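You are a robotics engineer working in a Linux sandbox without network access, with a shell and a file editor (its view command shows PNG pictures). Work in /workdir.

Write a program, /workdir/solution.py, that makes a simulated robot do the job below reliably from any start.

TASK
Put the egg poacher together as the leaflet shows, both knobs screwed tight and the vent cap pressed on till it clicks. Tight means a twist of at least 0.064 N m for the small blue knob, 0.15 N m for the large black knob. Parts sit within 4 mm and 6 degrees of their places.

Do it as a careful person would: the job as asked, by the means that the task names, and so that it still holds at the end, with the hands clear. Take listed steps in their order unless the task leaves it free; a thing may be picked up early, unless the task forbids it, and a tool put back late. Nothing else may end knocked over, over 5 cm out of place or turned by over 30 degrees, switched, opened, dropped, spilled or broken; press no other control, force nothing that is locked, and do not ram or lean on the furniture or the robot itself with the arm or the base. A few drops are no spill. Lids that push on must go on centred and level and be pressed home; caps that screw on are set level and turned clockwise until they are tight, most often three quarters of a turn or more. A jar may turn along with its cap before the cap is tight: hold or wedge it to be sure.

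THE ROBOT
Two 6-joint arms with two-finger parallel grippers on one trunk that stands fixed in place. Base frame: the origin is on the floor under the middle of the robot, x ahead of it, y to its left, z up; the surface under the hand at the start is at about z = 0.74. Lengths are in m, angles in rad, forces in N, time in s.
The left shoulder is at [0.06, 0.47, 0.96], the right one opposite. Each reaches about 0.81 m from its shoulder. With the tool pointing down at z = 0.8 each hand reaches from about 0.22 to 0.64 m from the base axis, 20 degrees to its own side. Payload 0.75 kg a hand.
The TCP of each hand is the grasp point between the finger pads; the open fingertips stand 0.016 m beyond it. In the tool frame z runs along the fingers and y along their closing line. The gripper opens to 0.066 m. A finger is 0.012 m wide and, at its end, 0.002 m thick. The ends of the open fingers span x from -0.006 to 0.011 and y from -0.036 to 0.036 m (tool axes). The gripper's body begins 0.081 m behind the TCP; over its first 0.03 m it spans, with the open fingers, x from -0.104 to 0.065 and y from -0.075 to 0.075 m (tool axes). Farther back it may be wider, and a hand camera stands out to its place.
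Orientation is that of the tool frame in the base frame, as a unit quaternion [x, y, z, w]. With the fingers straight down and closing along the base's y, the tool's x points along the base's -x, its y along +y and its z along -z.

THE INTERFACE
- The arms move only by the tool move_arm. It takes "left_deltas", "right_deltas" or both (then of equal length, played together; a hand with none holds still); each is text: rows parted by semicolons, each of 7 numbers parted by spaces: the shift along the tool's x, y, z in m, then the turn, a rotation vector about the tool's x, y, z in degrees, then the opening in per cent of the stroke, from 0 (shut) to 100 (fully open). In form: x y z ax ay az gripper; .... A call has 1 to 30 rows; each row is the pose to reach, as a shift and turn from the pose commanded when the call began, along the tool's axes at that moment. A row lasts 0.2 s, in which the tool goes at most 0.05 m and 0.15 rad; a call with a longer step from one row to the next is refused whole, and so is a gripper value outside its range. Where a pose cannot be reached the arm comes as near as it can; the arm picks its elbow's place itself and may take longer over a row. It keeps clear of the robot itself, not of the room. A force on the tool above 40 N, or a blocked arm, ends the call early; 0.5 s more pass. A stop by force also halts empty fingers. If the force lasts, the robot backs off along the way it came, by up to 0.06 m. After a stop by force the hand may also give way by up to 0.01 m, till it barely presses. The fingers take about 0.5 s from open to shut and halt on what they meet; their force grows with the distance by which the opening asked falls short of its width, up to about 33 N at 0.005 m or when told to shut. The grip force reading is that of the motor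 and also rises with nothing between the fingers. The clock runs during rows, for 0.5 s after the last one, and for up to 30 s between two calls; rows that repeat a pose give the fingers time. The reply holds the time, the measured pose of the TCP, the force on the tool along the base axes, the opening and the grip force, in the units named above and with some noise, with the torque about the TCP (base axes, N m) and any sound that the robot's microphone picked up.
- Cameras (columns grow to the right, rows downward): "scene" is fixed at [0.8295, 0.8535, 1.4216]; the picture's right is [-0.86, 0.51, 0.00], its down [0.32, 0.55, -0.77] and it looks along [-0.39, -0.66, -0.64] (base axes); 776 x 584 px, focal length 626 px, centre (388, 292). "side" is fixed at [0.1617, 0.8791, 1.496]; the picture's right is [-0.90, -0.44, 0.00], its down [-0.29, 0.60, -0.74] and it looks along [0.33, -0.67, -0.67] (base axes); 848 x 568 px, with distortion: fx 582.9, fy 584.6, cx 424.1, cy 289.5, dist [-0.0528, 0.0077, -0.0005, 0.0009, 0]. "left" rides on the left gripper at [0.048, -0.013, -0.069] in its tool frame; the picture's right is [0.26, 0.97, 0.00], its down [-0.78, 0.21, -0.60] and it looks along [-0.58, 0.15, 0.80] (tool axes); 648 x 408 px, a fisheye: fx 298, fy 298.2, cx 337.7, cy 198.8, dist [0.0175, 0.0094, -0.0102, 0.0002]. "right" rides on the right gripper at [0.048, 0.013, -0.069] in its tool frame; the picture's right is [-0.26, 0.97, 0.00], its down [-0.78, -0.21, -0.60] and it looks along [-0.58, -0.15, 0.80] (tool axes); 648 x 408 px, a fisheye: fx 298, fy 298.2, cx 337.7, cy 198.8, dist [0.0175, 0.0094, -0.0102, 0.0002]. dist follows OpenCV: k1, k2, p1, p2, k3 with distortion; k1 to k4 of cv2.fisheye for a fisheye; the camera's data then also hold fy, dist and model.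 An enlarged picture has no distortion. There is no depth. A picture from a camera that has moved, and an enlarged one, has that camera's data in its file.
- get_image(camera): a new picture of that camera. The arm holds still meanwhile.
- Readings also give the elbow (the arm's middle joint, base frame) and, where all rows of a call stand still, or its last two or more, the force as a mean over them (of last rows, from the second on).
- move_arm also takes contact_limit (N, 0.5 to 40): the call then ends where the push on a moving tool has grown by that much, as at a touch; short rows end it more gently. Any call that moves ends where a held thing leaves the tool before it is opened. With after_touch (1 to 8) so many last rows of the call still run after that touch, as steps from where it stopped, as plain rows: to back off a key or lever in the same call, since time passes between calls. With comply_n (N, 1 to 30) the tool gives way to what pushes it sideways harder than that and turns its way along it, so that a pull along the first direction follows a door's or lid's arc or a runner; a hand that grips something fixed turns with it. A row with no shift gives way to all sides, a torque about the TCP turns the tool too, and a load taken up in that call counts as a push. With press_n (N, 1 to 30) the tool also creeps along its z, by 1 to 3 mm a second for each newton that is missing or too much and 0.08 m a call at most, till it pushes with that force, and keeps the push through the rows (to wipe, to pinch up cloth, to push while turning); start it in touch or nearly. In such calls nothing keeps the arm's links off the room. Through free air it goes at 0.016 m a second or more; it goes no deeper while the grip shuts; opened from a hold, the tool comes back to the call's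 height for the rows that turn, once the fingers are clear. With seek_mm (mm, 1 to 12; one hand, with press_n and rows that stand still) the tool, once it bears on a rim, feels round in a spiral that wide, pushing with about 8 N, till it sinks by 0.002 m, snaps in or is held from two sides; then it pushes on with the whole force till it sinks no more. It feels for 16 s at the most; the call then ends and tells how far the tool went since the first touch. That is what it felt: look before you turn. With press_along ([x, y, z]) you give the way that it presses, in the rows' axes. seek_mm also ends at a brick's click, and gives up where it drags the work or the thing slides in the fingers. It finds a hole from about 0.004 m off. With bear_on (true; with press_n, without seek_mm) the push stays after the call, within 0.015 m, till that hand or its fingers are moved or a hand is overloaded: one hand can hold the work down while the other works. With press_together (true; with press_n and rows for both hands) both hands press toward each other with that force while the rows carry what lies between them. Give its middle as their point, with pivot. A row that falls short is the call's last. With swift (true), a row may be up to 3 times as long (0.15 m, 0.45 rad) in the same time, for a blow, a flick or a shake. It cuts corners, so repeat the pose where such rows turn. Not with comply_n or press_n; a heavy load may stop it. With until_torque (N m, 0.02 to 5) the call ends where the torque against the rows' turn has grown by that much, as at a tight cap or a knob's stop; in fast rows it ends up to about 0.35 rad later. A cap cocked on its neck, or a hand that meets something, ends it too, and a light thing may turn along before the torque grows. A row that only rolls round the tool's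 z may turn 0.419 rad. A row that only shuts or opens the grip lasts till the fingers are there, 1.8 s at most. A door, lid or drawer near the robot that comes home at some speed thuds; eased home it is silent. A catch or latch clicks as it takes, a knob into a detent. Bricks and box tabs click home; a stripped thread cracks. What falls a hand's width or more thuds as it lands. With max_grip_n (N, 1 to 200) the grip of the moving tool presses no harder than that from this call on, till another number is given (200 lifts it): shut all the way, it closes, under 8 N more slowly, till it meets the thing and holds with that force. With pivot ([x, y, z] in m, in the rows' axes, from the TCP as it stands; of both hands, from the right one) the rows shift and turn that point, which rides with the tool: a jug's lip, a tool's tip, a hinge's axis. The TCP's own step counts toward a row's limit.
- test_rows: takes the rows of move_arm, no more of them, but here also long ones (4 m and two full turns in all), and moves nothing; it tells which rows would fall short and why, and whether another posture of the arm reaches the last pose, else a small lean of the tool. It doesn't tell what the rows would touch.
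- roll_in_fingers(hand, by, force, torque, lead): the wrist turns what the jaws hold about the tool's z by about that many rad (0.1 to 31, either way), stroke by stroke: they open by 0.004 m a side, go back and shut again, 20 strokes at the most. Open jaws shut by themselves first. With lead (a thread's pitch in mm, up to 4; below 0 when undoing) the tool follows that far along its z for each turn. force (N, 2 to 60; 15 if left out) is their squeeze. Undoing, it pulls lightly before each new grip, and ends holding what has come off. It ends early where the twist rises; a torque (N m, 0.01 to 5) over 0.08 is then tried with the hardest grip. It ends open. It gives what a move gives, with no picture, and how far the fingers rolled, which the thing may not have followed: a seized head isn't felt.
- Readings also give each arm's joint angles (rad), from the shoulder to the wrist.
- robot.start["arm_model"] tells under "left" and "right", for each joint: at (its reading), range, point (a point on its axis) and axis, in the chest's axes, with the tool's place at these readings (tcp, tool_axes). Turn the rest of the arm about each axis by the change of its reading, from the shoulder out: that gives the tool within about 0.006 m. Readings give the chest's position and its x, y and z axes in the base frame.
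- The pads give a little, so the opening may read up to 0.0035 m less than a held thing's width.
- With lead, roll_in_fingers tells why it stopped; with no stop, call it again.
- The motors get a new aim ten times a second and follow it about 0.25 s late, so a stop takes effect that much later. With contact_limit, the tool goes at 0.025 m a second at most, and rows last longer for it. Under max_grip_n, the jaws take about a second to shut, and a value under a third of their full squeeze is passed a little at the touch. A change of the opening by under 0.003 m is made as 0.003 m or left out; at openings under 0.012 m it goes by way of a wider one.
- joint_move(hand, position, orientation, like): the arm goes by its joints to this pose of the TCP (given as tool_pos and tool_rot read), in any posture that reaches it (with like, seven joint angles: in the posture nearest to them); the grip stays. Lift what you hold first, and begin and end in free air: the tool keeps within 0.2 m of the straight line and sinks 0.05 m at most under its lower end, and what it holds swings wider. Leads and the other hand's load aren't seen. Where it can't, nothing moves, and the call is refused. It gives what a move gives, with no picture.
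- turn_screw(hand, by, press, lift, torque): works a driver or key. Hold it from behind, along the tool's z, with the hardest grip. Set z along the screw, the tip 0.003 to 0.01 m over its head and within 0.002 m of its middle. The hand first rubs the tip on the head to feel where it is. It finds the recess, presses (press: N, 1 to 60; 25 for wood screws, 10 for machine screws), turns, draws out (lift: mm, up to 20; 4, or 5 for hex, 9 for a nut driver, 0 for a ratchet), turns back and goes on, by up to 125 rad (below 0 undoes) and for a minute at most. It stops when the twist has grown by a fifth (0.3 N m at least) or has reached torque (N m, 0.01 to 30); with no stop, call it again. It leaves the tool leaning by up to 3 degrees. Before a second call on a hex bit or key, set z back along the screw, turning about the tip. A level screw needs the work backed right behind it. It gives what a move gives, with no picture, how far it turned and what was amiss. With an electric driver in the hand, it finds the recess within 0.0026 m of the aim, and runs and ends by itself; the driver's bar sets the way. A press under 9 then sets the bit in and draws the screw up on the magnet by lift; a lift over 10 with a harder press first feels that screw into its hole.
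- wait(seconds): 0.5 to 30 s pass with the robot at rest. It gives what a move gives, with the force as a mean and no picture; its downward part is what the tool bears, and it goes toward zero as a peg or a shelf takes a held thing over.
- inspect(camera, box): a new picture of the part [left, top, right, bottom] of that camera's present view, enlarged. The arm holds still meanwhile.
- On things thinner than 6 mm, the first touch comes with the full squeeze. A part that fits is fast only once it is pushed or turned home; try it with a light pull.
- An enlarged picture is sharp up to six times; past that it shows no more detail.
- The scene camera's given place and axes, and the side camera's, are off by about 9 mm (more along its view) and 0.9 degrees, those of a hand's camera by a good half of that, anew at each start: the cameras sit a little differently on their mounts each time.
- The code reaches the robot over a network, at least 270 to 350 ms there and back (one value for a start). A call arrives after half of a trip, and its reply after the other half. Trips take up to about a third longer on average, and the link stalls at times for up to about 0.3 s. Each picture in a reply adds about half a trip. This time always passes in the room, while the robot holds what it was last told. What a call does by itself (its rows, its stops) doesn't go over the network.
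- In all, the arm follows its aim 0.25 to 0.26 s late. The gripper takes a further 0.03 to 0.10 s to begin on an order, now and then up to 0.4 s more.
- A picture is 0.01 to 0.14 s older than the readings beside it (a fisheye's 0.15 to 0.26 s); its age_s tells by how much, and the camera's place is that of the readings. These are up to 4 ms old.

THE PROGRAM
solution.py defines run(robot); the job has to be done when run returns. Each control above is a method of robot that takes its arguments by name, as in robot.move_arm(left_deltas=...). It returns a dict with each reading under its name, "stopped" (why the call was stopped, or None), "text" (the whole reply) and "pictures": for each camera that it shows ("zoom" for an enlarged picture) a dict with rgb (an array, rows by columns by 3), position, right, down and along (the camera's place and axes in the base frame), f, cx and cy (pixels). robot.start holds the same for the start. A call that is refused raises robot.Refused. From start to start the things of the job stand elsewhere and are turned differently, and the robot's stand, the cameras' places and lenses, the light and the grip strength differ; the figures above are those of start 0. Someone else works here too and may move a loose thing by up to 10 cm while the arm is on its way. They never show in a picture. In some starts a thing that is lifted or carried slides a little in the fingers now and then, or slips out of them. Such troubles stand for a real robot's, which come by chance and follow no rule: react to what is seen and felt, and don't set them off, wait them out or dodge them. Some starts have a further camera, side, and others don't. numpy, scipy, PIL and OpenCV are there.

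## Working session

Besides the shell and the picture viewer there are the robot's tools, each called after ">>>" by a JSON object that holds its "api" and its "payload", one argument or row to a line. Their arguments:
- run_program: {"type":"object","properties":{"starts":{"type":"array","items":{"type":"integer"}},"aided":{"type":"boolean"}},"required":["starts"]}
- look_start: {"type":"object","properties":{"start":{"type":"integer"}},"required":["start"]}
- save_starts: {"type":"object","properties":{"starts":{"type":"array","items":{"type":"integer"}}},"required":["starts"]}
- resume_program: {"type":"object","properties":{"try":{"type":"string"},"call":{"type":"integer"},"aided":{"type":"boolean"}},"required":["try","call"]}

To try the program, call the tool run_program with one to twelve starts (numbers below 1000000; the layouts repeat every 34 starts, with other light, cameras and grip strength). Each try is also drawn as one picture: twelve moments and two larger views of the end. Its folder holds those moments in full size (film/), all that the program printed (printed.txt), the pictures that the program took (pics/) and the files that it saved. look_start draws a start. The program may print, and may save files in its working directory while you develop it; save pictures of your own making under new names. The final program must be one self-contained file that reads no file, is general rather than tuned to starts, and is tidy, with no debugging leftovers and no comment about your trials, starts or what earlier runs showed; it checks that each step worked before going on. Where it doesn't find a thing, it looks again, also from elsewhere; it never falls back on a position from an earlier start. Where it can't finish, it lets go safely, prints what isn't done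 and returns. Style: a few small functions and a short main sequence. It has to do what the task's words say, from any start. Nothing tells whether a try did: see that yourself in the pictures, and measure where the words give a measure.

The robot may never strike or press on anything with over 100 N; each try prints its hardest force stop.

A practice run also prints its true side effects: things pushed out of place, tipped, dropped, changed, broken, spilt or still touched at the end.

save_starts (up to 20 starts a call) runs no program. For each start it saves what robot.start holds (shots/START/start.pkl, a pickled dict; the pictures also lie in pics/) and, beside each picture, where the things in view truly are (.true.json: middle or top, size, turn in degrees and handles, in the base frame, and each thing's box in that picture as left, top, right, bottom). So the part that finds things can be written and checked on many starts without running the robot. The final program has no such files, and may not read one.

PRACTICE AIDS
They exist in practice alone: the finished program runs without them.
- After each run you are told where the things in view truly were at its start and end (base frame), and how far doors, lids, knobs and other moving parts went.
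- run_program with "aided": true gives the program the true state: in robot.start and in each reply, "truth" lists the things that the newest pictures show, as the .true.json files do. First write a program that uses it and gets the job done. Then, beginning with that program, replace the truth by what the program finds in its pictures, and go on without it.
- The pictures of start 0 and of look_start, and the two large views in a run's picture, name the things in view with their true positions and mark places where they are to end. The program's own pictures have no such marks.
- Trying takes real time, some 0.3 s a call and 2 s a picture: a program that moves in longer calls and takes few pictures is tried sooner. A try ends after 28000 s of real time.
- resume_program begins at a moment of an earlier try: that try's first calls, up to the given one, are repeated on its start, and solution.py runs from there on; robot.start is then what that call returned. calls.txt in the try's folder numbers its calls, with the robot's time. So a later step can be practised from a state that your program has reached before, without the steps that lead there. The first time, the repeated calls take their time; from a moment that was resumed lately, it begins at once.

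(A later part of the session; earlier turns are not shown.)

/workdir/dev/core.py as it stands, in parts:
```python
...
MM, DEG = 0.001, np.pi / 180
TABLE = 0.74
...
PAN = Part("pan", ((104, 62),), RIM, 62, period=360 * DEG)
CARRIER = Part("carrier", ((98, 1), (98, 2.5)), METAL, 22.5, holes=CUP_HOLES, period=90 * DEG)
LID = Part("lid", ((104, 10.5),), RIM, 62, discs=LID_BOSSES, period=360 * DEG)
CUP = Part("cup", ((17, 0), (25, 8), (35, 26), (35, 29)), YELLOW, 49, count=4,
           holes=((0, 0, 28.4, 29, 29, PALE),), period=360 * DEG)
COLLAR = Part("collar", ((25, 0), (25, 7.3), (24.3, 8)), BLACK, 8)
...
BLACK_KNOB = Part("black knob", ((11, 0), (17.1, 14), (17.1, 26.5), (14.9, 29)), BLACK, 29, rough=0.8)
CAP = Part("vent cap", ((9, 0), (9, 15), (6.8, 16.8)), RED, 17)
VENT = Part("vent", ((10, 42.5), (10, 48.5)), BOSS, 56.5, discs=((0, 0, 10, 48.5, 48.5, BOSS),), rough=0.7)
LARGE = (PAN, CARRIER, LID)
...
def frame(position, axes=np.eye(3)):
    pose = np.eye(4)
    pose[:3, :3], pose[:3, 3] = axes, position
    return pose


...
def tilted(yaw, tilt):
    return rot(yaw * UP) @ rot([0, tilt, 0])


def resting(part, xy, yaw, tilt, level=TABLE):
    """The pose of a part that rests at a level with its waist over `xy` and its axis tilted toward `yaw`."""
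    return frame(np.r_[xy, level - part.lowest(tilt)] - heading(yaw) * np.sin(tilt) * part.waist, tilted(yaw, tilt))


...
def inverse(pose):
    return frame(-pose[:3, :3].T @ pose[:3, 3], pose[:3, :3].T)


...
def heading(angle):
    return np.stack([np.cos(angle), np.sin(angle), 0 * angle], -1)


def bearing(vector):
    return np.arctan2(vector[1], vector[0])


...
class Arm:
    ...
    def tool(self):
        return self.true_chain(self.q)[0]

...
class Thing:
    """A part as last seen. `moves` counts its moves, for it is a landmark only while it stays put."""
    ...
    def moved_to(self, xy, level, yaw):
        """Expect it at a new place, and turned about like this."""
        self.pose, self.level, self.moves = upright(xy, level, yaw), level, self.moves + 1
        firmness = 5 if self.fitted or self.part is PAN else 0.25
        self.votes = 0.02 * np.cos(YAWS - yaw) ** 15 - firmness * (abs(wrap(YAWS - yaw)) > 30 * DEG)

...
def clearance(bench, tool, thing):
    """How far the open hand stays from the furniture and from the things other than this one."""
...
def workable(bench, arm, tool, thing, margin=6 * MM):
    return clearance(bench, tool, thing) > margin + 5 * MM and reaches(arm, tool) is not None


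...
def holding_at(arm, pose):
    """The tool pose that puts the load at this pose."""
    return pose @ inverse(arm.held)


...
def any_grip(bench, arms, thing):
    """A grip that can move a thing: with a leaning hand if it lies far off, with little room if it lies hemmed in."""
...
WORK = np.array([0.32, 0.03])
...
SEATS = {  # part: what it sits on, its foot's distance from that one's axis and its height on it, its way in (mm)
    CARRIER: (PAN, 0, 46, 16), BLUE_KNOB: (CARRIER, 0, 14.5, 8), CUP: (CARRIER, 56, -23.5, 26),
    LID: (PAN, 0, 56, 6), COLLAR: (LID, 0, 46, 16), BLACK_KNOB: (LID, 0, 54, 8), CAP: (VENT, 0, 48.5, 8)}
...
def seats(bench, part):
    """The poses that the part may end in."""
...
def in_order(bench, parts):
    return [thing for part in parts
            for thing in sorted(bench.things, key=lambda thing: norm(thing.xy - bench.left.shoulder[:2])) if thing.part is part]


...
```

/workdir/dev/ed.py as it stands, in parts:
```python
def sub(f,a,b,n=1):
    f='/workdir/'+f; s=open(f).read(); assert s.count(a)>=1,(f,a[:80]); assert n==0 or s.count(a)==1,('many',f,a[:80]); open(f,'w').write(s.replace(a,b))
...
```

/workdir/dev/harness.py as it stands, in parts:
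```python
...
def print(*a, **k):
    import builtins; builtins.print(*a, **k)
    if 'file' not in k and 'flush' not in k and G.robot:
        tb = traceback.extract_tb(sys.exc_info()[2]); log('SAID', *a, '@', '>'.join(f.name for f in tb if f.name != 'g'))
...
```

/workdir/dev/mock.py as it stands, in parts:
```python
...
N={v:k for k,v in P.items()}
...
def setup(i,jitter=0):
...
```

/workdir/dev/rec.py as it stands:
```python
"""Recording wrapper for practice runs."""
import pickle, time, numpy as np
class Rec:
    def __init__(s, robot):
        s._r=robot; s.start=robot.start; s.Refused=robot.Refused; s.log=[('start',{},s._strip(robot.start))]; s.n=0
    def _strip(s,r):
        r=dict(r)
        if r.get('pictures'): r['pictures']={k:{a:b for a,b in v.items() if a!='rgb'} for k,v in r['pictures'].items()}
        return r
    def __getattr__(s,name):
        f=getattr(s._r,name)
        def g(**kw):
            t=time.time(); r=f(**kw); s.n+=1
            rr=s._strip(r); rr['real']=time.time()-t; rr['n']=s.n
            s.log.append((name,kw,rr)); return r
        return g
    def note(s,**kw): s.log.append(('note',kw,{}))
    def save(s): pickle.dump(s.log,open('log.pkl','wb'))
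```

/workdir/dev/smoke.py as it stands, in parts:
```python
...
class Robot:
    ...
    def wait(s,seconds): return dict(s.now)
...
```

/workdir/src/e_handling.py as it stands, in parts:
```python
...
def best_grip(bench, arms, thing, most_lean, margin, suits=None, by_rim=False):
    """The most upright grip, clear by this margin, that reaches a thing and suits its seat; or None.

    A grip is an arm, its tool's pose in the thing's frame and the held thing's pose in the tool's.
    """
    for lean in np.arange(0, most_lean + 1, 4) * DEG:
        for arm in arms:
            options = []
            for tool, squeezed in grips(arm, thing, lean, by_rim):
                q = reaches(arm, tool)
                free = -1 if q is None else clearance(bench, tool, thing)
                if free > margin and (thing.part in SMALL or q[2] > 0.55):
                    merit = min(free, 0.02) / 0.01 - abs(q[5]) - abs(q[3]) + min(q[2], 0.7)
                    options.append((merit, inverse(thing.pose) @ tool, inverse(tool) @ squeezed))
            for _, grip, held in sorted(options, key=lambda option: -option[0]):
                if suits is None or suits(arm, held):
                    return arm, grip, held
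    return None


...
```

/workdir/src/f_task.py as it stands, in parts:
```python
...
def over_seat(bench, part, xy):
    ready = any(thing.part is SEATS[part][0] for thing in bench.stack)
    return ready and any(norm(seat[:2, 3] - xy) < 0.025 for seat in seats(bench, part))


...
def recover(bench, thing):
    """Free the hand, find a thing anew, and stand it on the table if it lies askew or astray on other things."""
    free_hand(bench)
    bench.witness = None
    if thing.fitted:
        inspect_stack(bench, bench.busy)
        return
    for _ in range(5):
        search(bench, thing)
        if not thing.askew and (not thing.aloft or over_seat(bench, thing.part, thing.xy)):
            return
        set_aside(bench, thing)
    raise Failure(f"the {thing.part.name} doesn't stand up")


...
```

```bash
cd /workdir; export OMP_NUM_THREADS=1; cat > /tmp/g1.py <<'EOF'
import sys; sys.path.insert(0,'/workdir/dev')
from mock import *
rng=np.random.default_rng(0)
def stack(i,upto,ncups=4):
    b=setup(i); pan=b[PAN]; pan.moved_to(WORK,TABLE,pan.yaw); pan.fitted=True; k=0
    for t in in_order(b,SEATS):
        if t.part is upto and (upto is not CUP or k==ncups): return b,t
        k+=t.part is CUP
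        s=seats(b,t.part)[0]; t.moved_to(s[:2,3],s[2,3],bearing(s[:,0])); t.fitted=True
        if t.part is LID: b.things.append(Thing(VENT,t.pose@frame([56*MM,0,0]),t.level,fitted=True))
def trial(tag,b,t):
    t0=time.time(); c=any_grip(b,b.arms,t)
    if not c: return print(tag,'NO GRIP')
    arm,grip,held=c; tool=t.pose@grip; cl=clearance(b,tool,t)
    arm.load,arm.held=t,held; poses=(righted_poses if t.tumbled else standing_poses)(b,arm)
    pose=next((p for p in poses if workable(b,arm,holding_at(arm,p),t)),None)
    print(tag,arm.name[0],'lean %.0f clear %.0f'%(np.degrees(np.arccos(min(1,-tool[2,2]))),cl*1000),'held tilt %.0f'%np.degrees(np.arccos(min(1,-held[2,2]))),'NO PLACE' if pose is None else 'down tilt %.0f'%np.degrees(np.arccos(pose[2,2])),'%.0fs'%(time.time()-t0),end=' | ')
for i in range(16):
    b,t=stack(i,CUP,i%4); s=seats(b,CUP)[0]; d=bearing(s[:,0])+rng.choice([0,0,1,2,3,4,5]); tl=rng.uniform(25,50)*DEG
    t.moved_to(s[:2,3],TABLE+.029,0); t.pose=frame(np.r_[s[:2,3],TABLE+.06]-tilted(d,tl)[:,2]*.0245,tilted(d,tl)); trial('cup%d'%np.degrees(tl),b,t)
print()
dome=lambda r:TABLE+.0665+.0355*np.sqrt(1-(r/.1)**2)
for part in (COLLAR,BLACK_KNOB,CAP):
  for i in range(8):
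    b,t=stack(i,part); r=rng.uniform(.035,.08); d=rng.uniform(0,7); tl=np.arctan((dome(r-.001)-dome(r))/.001) if part is COLLAR or i%2 else np.pi/2
    t.moved_to(WORK+r*heading(d)[:2],dome(r),0); t.pose=resting(part,t.xy,d if tl<1 else rng.uniform(0,7),tl,dome(r)-part.radius*np.sin(tl)*(tl<1)); trial(N[part]+'%d'%np.degrees(tl),b,t)
  print()
for part in (CARRIER,LID):
  for i in range(6):
    b,t=stack(i,part); r=rng.uniform(.03,.15); d=rng.uniform(0,7); tl=(20 if r>.1 else 4)*DEG
    t.moved_to(WORK+r*heading(d)[:2],TABLE+(.055 if r<.1 else 0),0); t.pose=resting(part,t.xy,d,tl,t.level); trial(N[part]+'%d'%np.degrees(tl),b,t)
  print()
EOF
timeout 550 python3 /tmp/g1.py
```

```text
cup31 l lean 0 clear 20 held tilt 22 down tilt 0 0s | cup26 l lean 0 clear 7 held tilt 23 down tilt 0 0s | cup45 l lean 0 clear 18 held tilt 35 NO PLACE 2s | cup47 l lean 0 clear 18 held tilt 37 down tilt 0 1s | cup43 l lean 0 clear 27 held tilt 34 down tilt 0 1s | cup38 l lean 0 clear 9 held tilt 31 down tilt 0 0s | cup45 l lean 0 clear 18 held tilt 35 down tilt 0 1s | cup25 l lean 0 clear 15 held tilt 15 down tilt 0 0s | cup25 l lean 0 clear 26 held tilt 15 down tilt 0 0s | cup43 l lean 0 clear 25 held tilt 20 down tilt 0 0s | cup46 l lean 0 clear 23 held tilt 28 down tilt 0 0s | cup38 l lean 0 clear 16 held tilt 31 down tilt 0 1s | cup35 l lean 0 clear 19 held tilt 29 down tilt 0 0s | cup25 l lean 0 clear 16 held tilt 23 down tilt 0 0s | cup41 l lean 0 clear 17 held tilt 33 down tilt 0 0s | cup41 l lean 0 clear 17 held tilt 32 down tilt 0 1s | 
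collar15 l lean 0 clear 8 held tilt 16 down tilt 0 0s | collar24 l lean 0 clear 17 held tilt 25 down tilt 0 0s | collar17 l lean 0 clear 9 held tilt 17 down tilt 0 0s | collar17 l lean 0 clear 10 held tilt 17 down tilt 0 0s | collar8 r lean 4 clear 8 held tilt 7 down tilt 0 0s | collar14 l lean 0 clear 6 held tilt 14 down tilt 0 0s | collar13 r lean 8 clear 9 held tilt 19 down tilt 0 0s | collar22 l lean 0 clear 16 held tilt 23 down tilt 0 0s | 
black90 l lean 0 clear 7 held tilt 90 down tilt 90 3s | black11 l lean 0 clear 20 held tilt 11 down tilt 0 0s | black90 l lean 38 clear 13 held tilt 52 down tilt 6 0s | black8 l lean 0 clear 15 held tilt 8 down tilt 0 0s | black90 l lean 38 clear 8 held tilt 52 down tilt 6 0s | black8 l lean 0 clear 18 held tilt 8 down tilt 0 0s | black90 r lean 38 clear 7 held tilt 52 down tilt 6 0s | black10 l lean 0 clear 10 held tilt 10 down tilt 0 0s | 
cap90 l lean 38 clear 11 held tilt 52 down tilt 6 0s | cap15 l lean 0 clear 8 held tilt 15 down tilt 0 0s | cap90 l lean 38 clear 8 held tilt 52 down tilt 6 0s | cap11 l lean 0 clear 11 held tilt 12 down tilt 0 0s | cap90 l lean 0 clear 8 held tilt 90 down tilt 90 3s | cap23 l lean 0 clear 17 held tilt 23 down tilt 0 0s | cap90 l lean 0 clear 8 held tilt 90 down tilt 90 3s | cap23 l lean 0 clear 17 held tilt 23 down tilt 0 0s | 
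carrier20 r lean 4 clear 2 held tilt 18 NO PLACE 1s | carrier4 r lean 8 clear 6 held tilt 8 down tilt 0 0s | carrier4 r lean 0 clear 10 held tilt 4 down tilt 0 0s | carrier20 l lean 0 clear 4 held tilt 20 down tilt 0 0s | carrier4 l lean 0 clear 33 held tilt 4 down tilt 0 0s | carrier20 l lean 0 clear 27 held tilt 20 down tilt 0 0s | 
lid4 l lean 0 clear 21 held tilt 3 down tilt 0 0s | lid20 l lean 0 clear 48 held tilt 20 down tilt 0 0s | lid4 l lean 0 clear 23 held tilt 3 down tilt 0 0s | lid20 r lean 0 clear 8 held tilt 20 down tilt 0 0s | lid4 l lean 0 clear 31 held tilt 3 down tilt 0 0s | lid20 l lean 0 clear 29 held tilt 20 down tilt 0 0s | 
```

```bash
cd /workdir; export OMP_NUM_THREADS=1; python3 - <<'EOF'
import sys; sys.path.insert(0,'/workdir/dev')
from ed import *
sub('src/e_handling.py','''                    merit = min(free, 0.02) / 0.01 - abs(q[5]) - abs(q[3]) + min(q[2], 0.7)
                    options.append((merit, inverse(thing.pose) @ tool, inverse(tool) @ squeezed))
''','''                    held = inverse(tool) @ squeezed
                    merit = min(free, 0.02) / 0.01 - abs(q[5]) - abs(q[3]) + min(q[2], 0.7) - 20 * thing.askew * held[2, 2]
                    options.append((merit, inverse(thing.pose) @ tool, held))
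''')
sub('src/f_task.py','''    """Free the hand, find a thing anew, and stand it on the table if it lies askew or astray on other things."""''','''    """Free the hand and find a thing anew; stand a small one on the table if it lies askew or astray on others."""''')
sub('src/f_task.py','''        if not thing.askew and (not thing.aloft or over_seat(bench, thing.part, thing.xy)):
''','''        astray = thing.askew or (thing.aloft and not over_seat(bench, thing.part, thing.xy))
        if thing.part in LARGE or not astray:
''')
EOF
bash dev/build.sh src/g_run.py dev/harness.py dev/x11.py;  timeout 250 python3 /tmp/g1.py | head -1 | cut -c1-900; timeout 300 python3 dev/smoke.py 10 2>&1 | tail -4 | cut -c1-200; grep "DROPPED\|RECOVERED\|GAVE\|END\|INSTALLED" /tmp/smoke/log.txt | cut -c1-120 | head -30
```

```text
cup31 l lean 0 clear 13 held tilt 17 down tilt 0 0s | cup26 l lean 0 clear 7 held tilt 23 down tilt 0 0s | cup45 l lean 0 clear 8 held tilt 16 down tilt 0 0s | cup47 l lean 0 clear 9 held tilt 17 down tilt 0 0s | cup43 l lean 0 clear 24 held tilt 20 down tilt 0 0s | cup38 l lean 0 clear 11 held tilt 16 down tilt 0 0s | cup45 l lean 0 clear 17 held tilt 16 down tilt 0 0s | cup25 l lean 0 clear 15 held tilt 15 down tilt 0 0s | cup25 l lean 0 clear 26 held tilt 15 down tilt 0 0s | cup43 l lean 0 clear 28 held tilt 16 down tilt 0 0s | cup46 l lean 0 clear 17 held tilt 21 down tilt 0 0s | cup38 l lean 0 clear 6 held tilt 16 down tilt 0 0s | cup35 l lean 0 clear 10 held tilt 23 down tilt 0 0s | cup25 l lean 0 clear 17 held tilt 20 down tilt 0 0s | cup41 l lean 0 clear 7 held tilt 16 down tilt 0 0s | cup41 l lean 0 clear 7 held tilt 16 down tilt 0 0s | 
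Trying again, as it was dropped on purpose.
Trying again, as it was dropped on purpose.
Trying again, as it was dropped on purpose.
smoke ended, robot time 492, cpu 44
[57] DROPPED lid 130.0 t 80
[66] RECOVERED lid level 0 err [-237.9  197.9    0. ] yaw -76
[93] INSTALLED lid TRUE off seat [ 278.  -313.6  -56. ] tilt 0 yaw 76 t 124
[107] DROPPED collar 8.0 t 144
[117] RECOVERED collar level 0 err [-37.7 431.1   0. ]
[124] RECOVERED collar level 0 err [-37.7 431.1   0. ]
[131] RECOVERED collar level 0 err [-37.7 431.1   0. ]
[138] RECOVERED collar level 0 err [-37.7 431.1   0. ]
[145] RECOVERED collar level 0 err [-37.7 431.1   0. ]
[145] GAVE UP the collar could not be handled
[163] DROPPED black knob 3.0 t 227
[173] RECOVERED black knob level 115 err [ 10.3 280.9 115.5]
[190] DROPPED black knob 20.0 t 267
[199] RECOVERED black knob level 90 err [ 27.6 268.6  90.5]
[235] INSTALLED black knob TRUE off seat [-348.     3.   -54.5] tilt 0 t 337
[252] DROPPED vent cap 1.0 t 366
[261] RECOVERED vent cap level 115 err [-181.5  331.6  115.5]
[279] DROPPED vent cap 20.0 t 405
[289] RECOVERED vent cap level 65 err [-199.9  321.9   65.5]
[321] INSTALLED vent cap TRUE off seat [-216.5  -83.1  -49. ] tilt 0 t 472
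[335] END t 492 lid [ 278.  -313.6  -56. ] tilt 0 yaw 76 ; black [-348.     3.   -54.5] tilt 0 ; cap [-216.5  -83.1  -49
```

```bash
cd /workdir; cp -r src /tmp/src_023; cp solution.py /tmp/sol_023.py; cat > solution.py <<'EOF'
import sys, time
sys.path.insert(0, '/workdir/dev')
from rec import Rec
def run(robot):
    robot = Rec(robot); t = time.time()
    robot.wait(seconds=8)
    print('wall', round(t % 10000), round(time.time() % 10000))
EOF
```

```text
(no output)
```

>>> {"api": "run_program", "payload": {
  "starts": [0],
  "aided": true
}}

```text
start 0: the program ran to its end; ended at 9 s after 1 calls; force stops 0; side effects: none; picture: runs/023_start0/film.png
truly, at the start (base frame, m): poacher pan middle [0.562, -0.054, 0.771], turned -44.0 degrees; cup carrier middle [0.522, 0.284, 0.751], turned -72.0 degrees; yellow poaching cup middle [0.301, 0.448, 0.764], turned -86.0 degrees; yellow poaching cup middle [0.438, 0.561, 0.764], turned -35.0 degrees; yellow poaching cup middle [0.598, 0.499, 0.764], turned 111.0 degrees; yellow poaching cup middle [0.662, 0.208, 0.764], turned 161.0 degrees; glass poacher lid middle [0.524, -0.227, 0.771], turned -130.0 degrees; black heat collar middle [0.298, -0.385, 0.744], turned -69.0 degrees; small blue knob middle [0.301, 0.312, 0.75], turned -117.0 degrees; large black knob middle [0.569, -0.46, 0.754], turned -161.0 degrees; red vent cap middle [0.736, -0.286, 0.748], turned 10.0 degrees
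truly, at the end (base frame, m): poacher pan middle [0.562, -0.054, 0.771], turned -44.0 degrees; cup carrier middle [0.522, 0.284, 0.751], turned -72.0 degrees; yellow poaching cup middle [0.301, 0.448, 0.764], turned -86.0 degrees; yellow poaching cup middle [0.438, 0.561, 0.764], turned -35.0 degrees; yellow poaching cup middle [0.598, 0.499, 0.764], turned 111.0 degrees; yellow poaching cup middle [0.662, 0.208, 0.764], turned 161.0 degrees; glass poacher lid middle [0.524, -0.227, 0.771], turned -130.0 degrees; black heat collar middle [0.298, -0.385, 0.744], turned -69.0 degrees; small blue knob middle [0.301, 0.312, 0.75], turned -117.0 degrees; large black knob middle [0.569, -0.46, 0.754], turned -161.0 degrees; red vent cap middle [0.736, -0.286, 0.748], turned 10.0 degrees
wall 3372 3404
```

>>> {"api": "run_program", "payload": {
  "starts": [1],
  "aided": true
}}

```text
start 1: the program ran to its end; ended at 9 s after 1 calls; force stops 0; side effects: none; picture: runs/024_start1/film.png
truly, at the start (base frame, m): poacher pan middle [0.563, 0.017, 0.771], turned -29.0 degrees; cup carrier middle [0.515, 0.325, 0.751], turned -70.0 degrees; yellow poaching cup middle [0.342, 0.52, 0.764], turned 135.0 degrees; yellow poaching cup middle [0.477, 0.523, 0.764], turned -89.0 degrees; yellow poaching cup middle [0.711, 0.501, 0.764], turned 69.0 degrees; yellow poaching cup middle [0.667, 0.248, 0.764], turned 171.0 degrees; glass poacher lid middle [0.528, -0.149, 0.771], turned -116.0 degrees; black heat collar middle [0.644, -0.373, 0.744], turned 91.0 degrees; small blue knob middle [0.265, 0.126, 0.75], turned 83.0 degrees; large black knob middle [0.423, -0.411, 0.754], turned 35.0 degrees; red vent cap middle [0.581, -0.392, 0.748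], turned -122.0 degrees
truly, at the end (base frame, m): poacher pan middle [0.563, 0.017, 0.771], turned -29.0 degrees; cup carrier middle [0.515, 0.325, 0.751], turned -70.0 degrees; yellow poaching cup middle [0.342, 0.52, 0.764], turned 135.0 degrees; yellow poaching cup middle [0.477, 0.523, 0.764], turned -89.0 degrees; yellow poaching cup middle [0.711, 0.501, 0.764], turned 69.0 degrees; yellow poaching cup middle [0.667, 0.248, 0.764], turned 171.0 degrees; glass poacher lid middle [0.528, -0.149, 0.771], turned -116.0 degrees; black heat collar middle [0.644, -0.373, 0.744], turned 91.0 degrees; small blue knob middle [0.265, 0.126, 0.75], turned 83.0 degrees; large black knob middle [0.423, -0.411, 0.754], turned 35.0 degrees; red vent cap middle [0.581, -0.392, 0.748], turned -122.0 degrees
wall 3493 3524
```

```bash
cd /workdir; cp /tmp/sol_023.py solution.py
```

```text
(no output)
```

>>> {"api": "run_program", "payload": {
  "starts": [205,206,207,209,211,212,213,214,216,217,186,191],
  "aided": true
}}

```text
start 205: the program ran to its end; ended at 686 s after 485 calls; force stops 0; side effects: none; picture: runs/025_start205/film.png
truly, at the start (base frame, m): poacher pan middle [0.563, 0.017, 0.771], turned -29.0 degrees; cup carrier middle [0.515, 0.325, 0.751], turned -70.0 degrees; yellow poaching cup middle [0.342, 0.52, 0.764], turned 135.0 degrees; yellow poaching cup middle [0.477, 0.523, 0.764], turned -89.0 degrees; yellow poaching cup middle [0.711, 0.501, 0.764], turned 69.0 degrees; yellow poaching cup middle [0.667, 0.248, 0.764], turned 171.0 degrees; glass poacher lid middle [0.528, -0.149, 0.771], turned -116.0 degrees; black heat collar middle [0.644, -0.373, 0.744], turned 91.0 degrees; small blue knob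 middle [0.265, 0.126, 0.75], turned 83.0 degrees; large black knob middle [0.423, -0.411, 0.754], turned 35.0 degrees; red vent cap middle [0.581, -0.392, 0.748], turned -122.0 degrees
truly, at the end (base frame, m): poacher pan middle [0.39, 0.012, 0.771], turned -21.0 degrees; cup carrier middle [0.319, 0.036, 0.809], turned -115.0 degrees; yellow poaching cup middle [0.342, 0.52, 0.764], turned 135.0 degrees; yellow poaching cup middle [0.477, 0.523, 0.764], turned -89.0 degrees; yellow poaching cup middle [0.711, 0.501, 0.764], turned 69.0 degrees; yellow poaching cup middle [0.667, 0.248, 0.764], turned 171.0 degrees; glass poacher lid middle [0.528, -0.149, 0.771], turned -116.0 degrees; black heat collar middle [0.644, -0.373, 0.744], turned 91.0 degrees; small blue knob middle [0.252, 0.171, 0.75], turned 84.0 degrees; large black knob middle [0.423, -0.411, 0.754], turned 35.0 degrees; red vent cap middle [0.581, -0.392, 0.748], turned -122.0 degrees
Trying again, as it was dropped on purpose.
Trying again, as the carrier is nowhere in sight.
Trying again, as the carrier is nowhere in sight.
Trying again, as the carrier is nowhere in sight.
Trying again, as the carrier is nowhere in sight.
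Trying again, as the carrier is nowhere in sight.
[484] GAVE UP the carrier could not be handled

start 206: the program ran to its end; ended at 1206 s after 792 calls; force stops 0; side effects: none; picture: runs/025_start206/film.png
truly, at the start (base frame, m): poacher pan middle [0.628, -0.109, 0.771], turned -34.0 degrees; cup carrier middle [0.512, 0.183, 0.751], turned -83.0 degrees; yellow poaching cup middle [0.299, 0.255, 0.764], turned 87.0 degrees; yellow poaching cup middle [0.432, 0.349, 0.764], turned -102.0 degrees; yellow poaching cup middle [0.582, 0.429, 0.764], turned 87.0 degrees; yellow poaching cup middle [0.677, 0.111, 0.764], turned 175.0 degrees; glass poacher lid middle [0.503, -0.272, 0.771], turned -134.0 degrees; black heat collar middle [0.425, -0.58, 0.744], turned 102.0 degrees; small blue knob middle [0.345, 0.024, 0.75], turned -86.0 degrees; large black knob middle [0.544, -0.49, 0.754], turned 110.0 degrees; red vent cap middle [0.755, -0.508, 0.748], turned 153.0 degrees
truly, at the end (base frame, m): poacher pan middle [0.389, -0.002, 0.771], turned -27.0 degrees; cup carrier middle [0.327, 0.03, 0.797], turned -120.0 degrees; yellow poaching cup middle [0.313, 0.084, 0.787], turned 105.0 degrees; yellow poaching cup middle [0.381, 0.043, 0.787], turned 16.0 degrees; yellow poaching cup middle [0.34, -0.024, 0.787], turned -75.0 degrees; yellow poaching cup middle [0.273, 0.014, 0.787], turned -166.0 degrees; glass poacher lid middle [0.503, -0.272, 0.771], turned -134.0 degrees; black heat collar middle [0.425, -0.58, 0.744], turned 102.0 degrees; small blue knob middle [0.327, 0.03, 0.817], turned 155.0 degrees; large black knob middle [0.544, -0.49, 0.754], turned 110.0 degrees; red vent cap middle [0.755, -0.508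, 0.748], turned 153.0 degrees
Trying again, as it was dropped on purpose.
Trying again, as it was dropped on purpose.
Trying again, as it was dropped on purpose.
Trying again, as it was dropped on purpose.
Trying again, as it was dropped on purpose.
Trying again, as it was dropped on purpose.

start 207: the program ran to its end; ended at 1232 s after 794 calls; force stops 0; side effects: none; picture: runs/025_start207/film.png
truly, at the start (base frame, m): poacher pan middle [0.578, -0.06, 0.771], turned -34.0 degrees; cup carrier middle [0.546, 0.246, 0.751], turned -83.0 degrees; yellow poaching cup middle [0.309, 0.193, 0.764], turned 80.0 degrees; yellow poaching cup middle [0.442, 0.453, 0.764], turned 82.0 degrees; yellow poaching cup middle [0.575, 0.445, 0.764], turned 29.0 degrees; yellow poaching cup middle [0.645, 0.115, 0.764], turned 180.0 degrees; glass poacher lid middle [0.52, -0.27, 0.771], turned -130.0 degrees; black heat collar middle [0.312, -0.454, 0.744], turned 41.0 degrees; small blue knob middle [0.322, 0.086, 0.75], turned 133.0 degrees; large black knob middle [0.533, -0.479, 0.754], turned -85.0 degrees; red vent cap middle [0.694, -0.465, 0.748], turned -124.0 degrees
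truly, at the end (base frame, m): poacher pan middle [0.377, -0.007, 0.771], turned -33.0 degrees; cup carrier middle [0.317, 0.032, 0.797], turned 147.0 degrees; yellow poaching cup middle [0.305, 0.086, 0.787], turned 102.0 degrees; yellow poaching cup middle [0.371, 0.045, 0.787], turned 11.0 degrees; yellow poaching cup middle [0.262, 0.021, 0.787], turned -167.0 degrees; yellow poaching cup middle [0.328, -0.023, 0.787], turned -78.0 degrees; glass poacher lid middle [0.52, -0.27, 0.771], turned -130.0 degrees; black heat collar middle [0.312, -0.454, 0.744], turned 41.0 degrees; small blue knob middle [0.317, 0.032, 0.817], turned -34.0 degrees; large black knob middle [0.533, -0.479, 0.754], turned -85.0 degrees; red vent cap middle [0.694, -0.465, 0.748], turned -124.0 degrees
Trying again, as it was dropped on purpose.
Trying again, as it was dropped on purpose.
Trying again, as it was dropped on purpose.
Trying again, as it was dropped on purpose.
Trying again, as it was dropped on purpose.
Trying again, as it was dropped on purpose.
Trying again, as it was dropped on purpose.

start 209: the program ran to its end; ended at 1215 s after 682 calls; force stops 0; side effects: none; picture: runs/025_start209/film.png
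truly, at the start (base frame, m): poacher pan middle [0.578, -0.159, 0.771], turned -34.0 degrees; cup carrier middle [0.484, 0.108, 0.751], turned -89.0 degrees; yellow poaching cup middle [0.402, 0.352, 0.764], turned 149.0 degrees; yellow poaching cup middle [0.521, 0.325, 0.764], turned -120.0 degrees; yellow poaching cup middle [0.695, 0.34, 0.764], turned -68.0 degrees; yellow poaching cup middle [0.641, 0.065, 0.764], turned -172.0 degrees; glass poacher lid middle [0.517, -0.405, 0.771], turned -140.0 degrees; black heat collar middle [0.303, -0.25, 0.744], turned 174.0 degrees; small blue knob middle [0.266, 0.169, 0.75], turned 92.0 degrees; large black knob middle [0.507, -0.598, 0.754], turned 91.0 degrees; red vent cap middle [0.711, -0.41, 0.748], turned -82.0 degrees
truly, at the end (base frame, m): poacher pan middle [0.379, -0.009, 0.771], turned -32.0 degrees; cup carrier middle [0.319, 0.03, 0.797], turned -124.0 degrees; yellow poaching cup middle [0.307, 0.085, 0.788], turned 101.0 degrees; yellow poaching cup middle [0.374, 0.041, 0.788], turned 11.0 degrees; yellow poaching cup middle [0.264, 0.019, 0.788], turned -170.0 degrees; yellow poaching cup middle [0.641, 0.065, 0.764], turned -172.0 degrees; glass poacher lid middle [0.517, -0.405, 0.771], turned -140.0 degrees; black heat collar middle [0.303, -0.25, 0.744], turned 174.0 degrees; small blue knob middle [0.319, 0.03, 0.817], turned -23.0 degrees; large black knob middle [0.507, -0.598, 0.754], turned 91.0 degrees; red vent cap middle [0.711, -0.41, 0.748], turned -82.0 degrees
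Trying again, as the carrier is not as it was.
Trying again, as it was dropped on purpose.
Trying again, as it was dropped on purpose.
Trying again, as it was dropped on purpose.
Trying again, as it was dropped on purpose.

start 211: the program ran to its end; ended at 623 s after 433 calls; force stops 0; side effects: none; picture: runs/025_start211/film.png
truly, at the start (base frame, m): poacher pan middle [0.578, -0.176, 0.771], turned -37.0 degrees; cup carrier middle [0.515, 0.125, 0.751], turned -70.0 degrees; yellow poaching cup middle [0.352, 0.317, 0.764], turned 21.0 degrees; yellow poaching cup middle [0.461, 0.327, 0.764], turned 67.0 degrees; yellow poaching cup middle [0.654, 0.285, 0.764], turned -177.0 degrees; yellow poaching cup middle [0.657, 0.037, 0.764], turned 163.0 degrees; glass poacher lid middle [0.583, -0.37, 0.771], turned -125.0 degrees; black heat collar middle [0.48, -0.656, 0.744], turned -133.0 degrees; small blue knob middle [0.545, 0.288, 0.75], turned -1.0 degrees; large black knob middle [0.38, -0.436, 0.754], turned -23.0 degrees; red vent cap middle [0.367, -0.512, 0.748], turned 152.0 degrees
truly, at the end (base frame, m): poacher pan middle [0.377, -0.012, 0.771], turned -35.0 degrees; cup carrier middle [0.317, 0.024, 0.808], turned -127.0 degrees; yellow poaching cup middle [0.352, 0.317, 0.764], turned 21.0 degrees; yellow poaching cup middle [0.461, 0.327, 0.764], turned 67.0 degrees; yellow poaching cup middle [0.654, 0.285, 0.764], turned -177.0 degrees; yellow poaching cup middle [0.657, 0.037, 0.764], turned 163.0 degrees; glass poacher lid middle [0.583, -0.37, 0.771], turned -125.0 degrees; black heat collar middle [0.48, -0.656, 0.744], turned -133.0 degrees; small blue knob middle [0.545, 0.288, 0.75], turned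 -1.0 degrees; large black knob middle [0.38, -0.436, 0.754], turned -23.0 degrees; red vent cap middle [0.367, -0.512, 0.748], turned 152.0 degrees
Trying again, as it was dropped on purpose.
Trying again, as the carrier is nowhere in sight.
Trying again, as the carrier is nowhere in sight.
Trying again, as the carrier is nowhere in sight.
Trying again, as the carrier is nowhere in sight.
Trying again, as the carrier is nowhere in sight.
[432] GAVE UP the carrier could not be handled

start 212: the program ran to its end; ended at 458 s after 300 calls; force stops 0; side effects: none; picture: runs/025_start212/film.png
truly, at the start (base frame, m): poacher pan middle [0.578, -0.06, 0.771], turned -34.0 degrees; cup carrier middle [0.474, 0.253, 0.751], turned -41.0 degrees; yellow poaching cup middle [0.456, 0.486, 0.764], turned -60.0 degrees; yellow poaching cup middle [0.653, 0.476, 0.764], turned -16.0 degrees; yellow poaching cup middle [0.664, 0.28, 0.764], turned -177.0 degrees; yellow poaching cup middle [0.66, 0.129, 0.764], turned 179.0 degrees; glass poacher lid middle [0.52, -0.27, 0.771], turned -130.0 degrees; black heat collar middle [0.636, -0.514, 0.744], turned -110.0 degrees; small blue knob middle [0.29, -0.044, 0.75], turned -110.0 degrees; large black knob middle [0.281, -0.375, 0.754], turned 76.0 degrees; red vent cap middle [0.483, -0.447, 0.748], turned 166.0 degrees
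truly, at the end (base frame, m): poacher pan middle [0.386, -0.003, 0.771], turned -26.0 degrees; cup carrier middle [0.474, 0.253, 0.751], turned -41.0 degrees; yellow poaching cup middle [0.456, 0.486, 0.764], turned -60.0 degrees; yellow poaching cup middle [0.653, 0.476, 0.764], turned -16.0 degrees; yellow poaching cup middle [0.664, 0.28, 0.764], turned -177.0 degrees; yellow poaching cup middle [0.66, 0.129, 0.764], turned 179.0 degrees; glass poacher lid middle [0.312, 0.035, 0.831], turned -23.0 degrees; black heat collar middle [0.636, -0.514, 0.744], turned -110.0 degrees; small blue knob middle [0.266, 0.178, 0.75], turned -98.0 degrees; large black knob middle [0.281, -0.375, 0.754], turned 76.0 degrees; red vent cap middle [0.483, -0.447, 0.748], turned 166.0 degrees
Trying again, as it was dropped on purpose.
Trying again, as the lid is not as it was.
Trying again, as the lid is not as it was.
Trying again, as the lid is not as it was.
Trying again, as the lid is nowhere in sight.
Trying again, as the lid is nowhere in sight.
[299] GAVE UP the lid could not be handled

start 213: the program ran to its end; ended at 533 s after 352 calls; force stops 0; side effects: none; picture: runs/025_start213/film.png
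truly, at the start (base frame, m): poacher pan middle [0.556, -0.086, 0.771], turned -24.0 degrees; cup carrier middle [0.565, 0.225, 0.751], turned -70.0 degrees; yellow poaching cup middle [0.417, 0.452, 0.764], turned -9.0 degrees; yellow poaching cup middle [0.612, 0.43, 0.764], turned -178.0 degrees; yellow poaching cup middle [0.702, 0.325, 0.764], turned 173.0 degrees; yellow poaching cup middle [0.704, 0.13, 0.764], turned 175.0 degrees; glass poacher lid middle [0.557, -0.263, 0.771], turned -127.0 degrees; black heat collar middle [0.269, -0.362, 0.744], turned -27.0 degrees; small blue knob middle [0.39, 0.21, 0.75], turned -93.0 degrees; large black knob middle [0.664, -0.502, 0.754], turned -36.0 degrees; red vent cap middle [0.59, -0.516, 0.748], turned 59.0 degrees
truly, at the end (base frame, m): poacher pan middle [0.389, 0.001, 0.771], turned -24.0 degrees; cup carrier middle [0.565, 0.225, 0.751], turned -70.0 degrees; yellow poaching cup middle [0.417, 0.452, 0.764], turned -9.0 degrees; yellow poaching cup middle [0.612, 0.43, 0.764], turned -178.0 degrees; yellow poaching cup middle [0.702, 0.325, 0.764], turned 173.0 degrees; yellow poaching cup middle [0.704, 0.13, 0.764], turned 175.0 degrees; glass poacher lid middle [0.344, -0.103, 0.808], turned -16.0 degrees; black heat collar middle [0.269, -0.362, 0.744], turned -27.0 degrees; small blue knob middle [0.39, 0.21, 0.75], turned -93.0 degrees; large black knob middle [0.664, -0.502, 0.754], turned -36.0 degrees; red vent cap middle [0.59, -0.516, 0.748], turned 59.0 degrees
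Trying again, as it was dropped on purpose.
Trying again, as the lid is nowhere in sight.
Trying again, as the lid is nowhere in sight.
Trying again, as the lid is nowhere in sight.
Trying again, as the lid is nowhere in sight.
Trying again, as the lid is nowhere in sight.
[351] GAVE UP the lid could not be handled

start 214: the program ran to its end; ended at 518 s after 335 calls; force stops 0; side effects: none; picture: runs/025_start214/film.png
truly, at the start (base frame, m): poacher pan middle [0.369, -0.007, 0.771], turned -99.0 degrees; cup carrier middle [0.515, 0.325, 0.751], turned -70.0 degrees; yellow poaching cup middle [0.322, 0.437, 0.764], turned 179.0 degrees; yellow poaching cup middle [0.31, 0.268, 0.764], turned -140.0 degrees; yellow poaching cup middle [0.514, 0.555, 0.764], turned 24.0 degrees; yellow poaching cup middle [0.563, -0.005, 0.764], turned -22.0 degrees; glass poacher lid middle [0.658, -0.251, 0.771], turned -23.0 degrees; black heat collar middle [0.365, -0.398, 0.744], turned 130.0 degrees; small blue knob middle [0.587, 0.115, 0.75], turned -36.0 degrees; large black knob middle [0.31, -0.248, 0.754], turned 67.0 degrees; red vent cap middle [0.493, -0.356, 0.748], turned -161.0 degrees
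truly, at the end (base frame, m): poacher pan middle [0.313, -0.037, 0.771], turned -87.0 degrees; cup carrier middle [0.515, 0.325, 0.751], turned -70.0 degrees; yellow poaching cup middle [0.322, 0.437, 0.764], turned 179.0 degrees; yellow poaching cup middle [0.31, 0.268, 0.764], turned -140.0 degrees; yellow poaching cup middle [0.514, 0.555, 0.764], turned 24.0 degrees; yellow poaching cup middle [0.563, -0.005, 0.764], turned -22.0 degrees; glass poacher lid middle [0.415, -0.048, 0.808], turned -91.0 degrees; black heat collar middle [0.365, -0.398, 0.744], turned 130.0 degrees; small blue knob middle [0.587, 0.115, 0.75], turned -36.0 degrees; large black knob middle [0.322, -0.271, 0.754], turned 63.0 degrees; red vent cap middle [0.493, -0.356, 0.748], turned -161.0 degrees
Trying again, as it was dropped on purpose.
Trying again, as the lid is nowhere in sight.
Trying again, as the lid is nowhere in sight.
Trying again, as the lid is nowhere in sight.
Trying again, as the lid is nowhere in sight.
Trying again, as the lid is nowhere in sight.
[334] GAVE UP the lid could not be handled

start 216: the program ran to its end; ended at 579 s after 390 calls; force stops 0; side effects: none; picture: runs/025_start216/film.png
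truly, at the start (base frame, m): poacher pan middle [0.566, -0.084, 0.771], turned -38.0 degrees; cup carrier middle [0.515, 0.225, 0.751], turned -70.0 degrees; yellow poaching cup middle [0.394, 0.449, 0.764], turned 6.0 degrees; yellow poaching cup middle [0.561, 0.478, 0.764], turned -68.0 degrees; yellow poaching cup middle [0.627, 0.369, 0.764], turned -175.0 degrees; yellow poaching cup middle [0.657, 0.116, 0.764], turned 179.0 degrees; glass poacher lid middle [0.574, -0.256, 0.771], turned -148.0 degrees; black heat collar middle [0.337, -0.484, 0.744], turned 39.0 degrees; small blue knob middle [0.33, -0.151, 0.75], turned 112.0 degrees; large black knob middle [0.361, -0.406, 0.754], turned 104.0 degrees; red vent cap middle [0.676, -0.501, 0.748], turned 90.0 degrees
truly, at the end (base frame, m): poacher pan middle [0.382, -0.015, 0.771], turned -34.0 degrees; cup carrier middle [0.515, 0.225, 0.751], turned -70.0 degrees; yellow poaching cup middle [0.394, 0.449, 0.764], turned 6.0 degrees; yellow poaching cup middle [0.561, 0.478, 0.764], turned -68.0 degrees; yellow poaching cup middle [0.627, 0.369, 0.764], turned -175.0 degrees; yellow poaching cup middle [0.657, 0.116, 0.764], turned 179.0 degrees; glass poacher lid middle [0.324, 0.035, 0.83], turned -34.0 degrees; black heat collar middle [0.337, -0.484, 0.744], turned 39.0 degrees; small blue knob middle [0.33, -0.151, 0.75], turned 112.0 degrees; large black knob middle [0.361, -0.406, 0.754], turned 104.0 degrees; red vent cap middle [0.676, -0.501, 0.748], turned 90.0 degrees
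Trying again, as it was dropped on purpose.
Trying again, as the lid is nowhere in sight.
Trying again, as the lid is nowhere in sight.
Trying again, as the lid is nowhere in sight.
Trying again, as the lid is nowhere in sight.
Trying again, as the lid is nowhere in sight.
[389] GAVE UP the lid could not be handled

start 217: the program ran to its end; ended at 610 s after 424 calls; force stops 0; side effects: none; picture: runs/025_start217/film.png
truly, at the start (base frame, m): poacher pan middle [0.578, -0.06, 0.771], turned -34.0 degrees; cup carrier middle [0.5, 0.219, 0.751], turned -67.0 degrees; yellow poaching cup middle [0.435, 0.38, 0.764], turned 180.0 degrees; yellow poaching cup middle [0.363, 0.479, 0.764], turned 128.0 degrees; yellow poaching cup middle [0.468, 0.469, 0.764], turned 177.0 degrees; yellow poaching cup middle [0.668, 0.126, 0.764], turned -178.0 degrees; glass poacher lid middle [0.542, -0.268, 0.771], turned -139.0 degrees; black heat collar middle [0.751, -0.388, 0.744], turned 12.0 degrees; small blue knob middle [0.335, -0.199, 0.75], turned -79.0 degrees; large black knob middle [0.433, -0.48, 0.754], turned 0.0 degrees; red vent cap middle [0.694, -0.45, 0.748], turned -12.0 degrees
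truly, at the end (base frame, m): poacher pan middle [0.377, -0.006, 0.771], turned -30.0 degrees; cup carrier middle [0.5, 0.219, 0.751], turned -67.0 degrees; yellow poaching cup middle [0.435, 0.38, 0.764], turned 180.0 degrees; yellow poaching cup middle [0.363, 0.479, 0.764], turned 128.0 degrees; yellow poaching cup middle [0.468, 0.469, 0.764], turned 177.0 degrees; yellow poaching cup middle [0.668, 0.126, 0.764], turned -178.0 degrees; glass poacher lid middle [0.35, -0.115, 0.806], turned -29.0 degrees; black heat collar middle [0.751, -0.388, 0.744], turned 12.0 degrees; small blue knob middle [0.329, -0.226, 0.75], turned -74.0 degrees; large black knob middle [0.433, -0.48, 0.754], turned 0.0 degrees; red vent cap middle [0.694, -0.45, 0.748], turned -12.0 degrees
Trying again, as it was dropped on purpose.
Trying again, as the lid is nowhere in sight.
Trying again, as the lid is nowhere in sight.
Trying again, as the lid is nowhere in sight.
Trying again, as the lid is nowhere in sight.
Trying again, as the lid is nowhere in sight.
[423] GAVE UP the lid could not be handled

start 186: the program ran to its end; ended at 1664 s after 859 calls; force stops 0; side effects: none; picture: runs/025_start186/film.png
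truly, at the start (base frame, m): poacher pan middle [0.486, -0.173, 0.771], turned -35.0 degrees; cup carrier middle [0.536, 0.127, 0.751], turned -71.0 degrees; yellow poaching cup middle [0.34, 0.343, 0.764], turned 108.0 degrees; yellow poaching cup middle [0.291, 0.207, 0.764], turned 65.0 degrees; yellow poaching cup middle [0.627, 0.431, 0.764], turned 71.0 degrees; yellow poaching cup middle [0.645, 0.015, 0.764], turned 180.0 degrees; glass poacher lid middle [0.501, -0.326, 0.771], turned -116.0 degrees; black heat collar middle [0.588, -0.519, 0.744], turned -128.0 degrees; small blue knob middle [0.318, 0.125, 0.75], turned -70.0 degrees; large black knob middle [0.475, -0.519, 0.754], turned 132.0 degrees; red vent cap middle [0.747, -0.485, 0.748], turned 72.0 degrees
truly, at the end (base frame, m): poacher pan middle [0.359, -0.02, 0.771], turned -31.0 degrees; cup carrier middle [0.299, 0.017, 0.797], turned -98.0 degrees; yellow poaching cup middle [0.343, 0.05, 0.787], turned 37.0 degrees; yellow poaching cup middle [0.266, 0.061, 0.787], turned 128.0 degrees; yellow poaching cup middle [0.332, -0.027, 0.787], turned -53.0 degrees; yellow poaching cup middle [0.256, -0.017, 0.787], turned -144.0 degrees; glass poacher lid middle [0.298, 0.015, 0.827], turned 80.0 degrees; black heat collar middle [0.298, 0.015, 0.846], turned -59.0 degrees; small blue knob middle [0.299, 0.017, 0.812], turned 93.0 degrees; large black knob middle [0.298, 0.015, 0.865], turned -3.0 degrees; red vent cap middle [0.346, 0.123, 0.749], turned 32.0 degrees
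Trying again, as the seat of the vent cap is out of reach.
Trying again, as the vent cap is not as it was.
Trying again, as no grip reaches the vent cap.
Trying again, as no grip reaches the vent cap.
Trying again, as no grip reaches the vent cap.
Trying again, as no grip reaches the vent cap.
Trying again, as no grip reaches the vent cap.
Trying again, as no grip reaches the vent cap.
Not done, as the vent cap could not be handled. Not fitted: vent cap.

start 191: the program ran to its end; ended at 1438 s after 830 calls; force stops 0; side effects: none; picture: runs/025_start191/film.png
truly, at the start (base frame, m): poacher pan middle [0.56, -0.276, 0.771], turned -32.0 degrees; cup carrier middle [0.515, 0.025, 0.751], turned -70.0 degrees; yellow poaching cup middle [0.323, 0.124, 0.764], turned -179.0 degrees; yellow poaching cup middle [0.459, 0.294, 0.764], turned -124.0 degrees; yellow poaching cup middle [0.728, 0.255, 0.764], turned -90.0 degrees; yellow poaching cup middle [0.665, -0.068, 0.764], turned -176.0 degrees; glass poacher lid middle [0.522, -0.445, 0.771], turned -150.0 degrees; black heat collar middle [0.387, -0.654, 0.744], turned -82.0 degrees; small blue knob middle [0.394, 0.182, 0.75], turned 86.0 degrees; large black knob middle [0.704, -0.697, 0.754], turned -36.0 degrees; red vent cap middle [0.257, -0.423, 0.748], turned -136.0 degrees
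truly, at the end (base frame, m): poacher pan middle [0.373, -0.016, 0.771], turned -34.0 degrees; cup carrier middle [0.315, 0.024, 0.797], turned -127.0 degrees; yellow poaching cup middle [0.306, 0.078, 0.787], turned 100.0 degrees; yellow poaching cup middle [0.369, 0.032, 0.787], turned 11.0 degrees; yellow poaching cup middle [0.26, 0.016, 0.787], turned -173.0 degrees; yellow poaching cup middle [0.323, -0.03, 0.787], turned -80.0 degrees; glass poacher lid middle [0.313, 0.022, 0.827], turned -35.0 degrees; black heat collar middle [0.313, 0.023, 0.846], turned 13.0 degrees; small blue knob middle [0.315, 0.024, 0.812], turned -141.0 degrees; large black knob middle [0.313, 0.022, 0.865], turned -157.0 degrees; red vent cap middle [0.359, -0.01, 0.852], turned -1.0 degrees
The egg poacher is put together.
```

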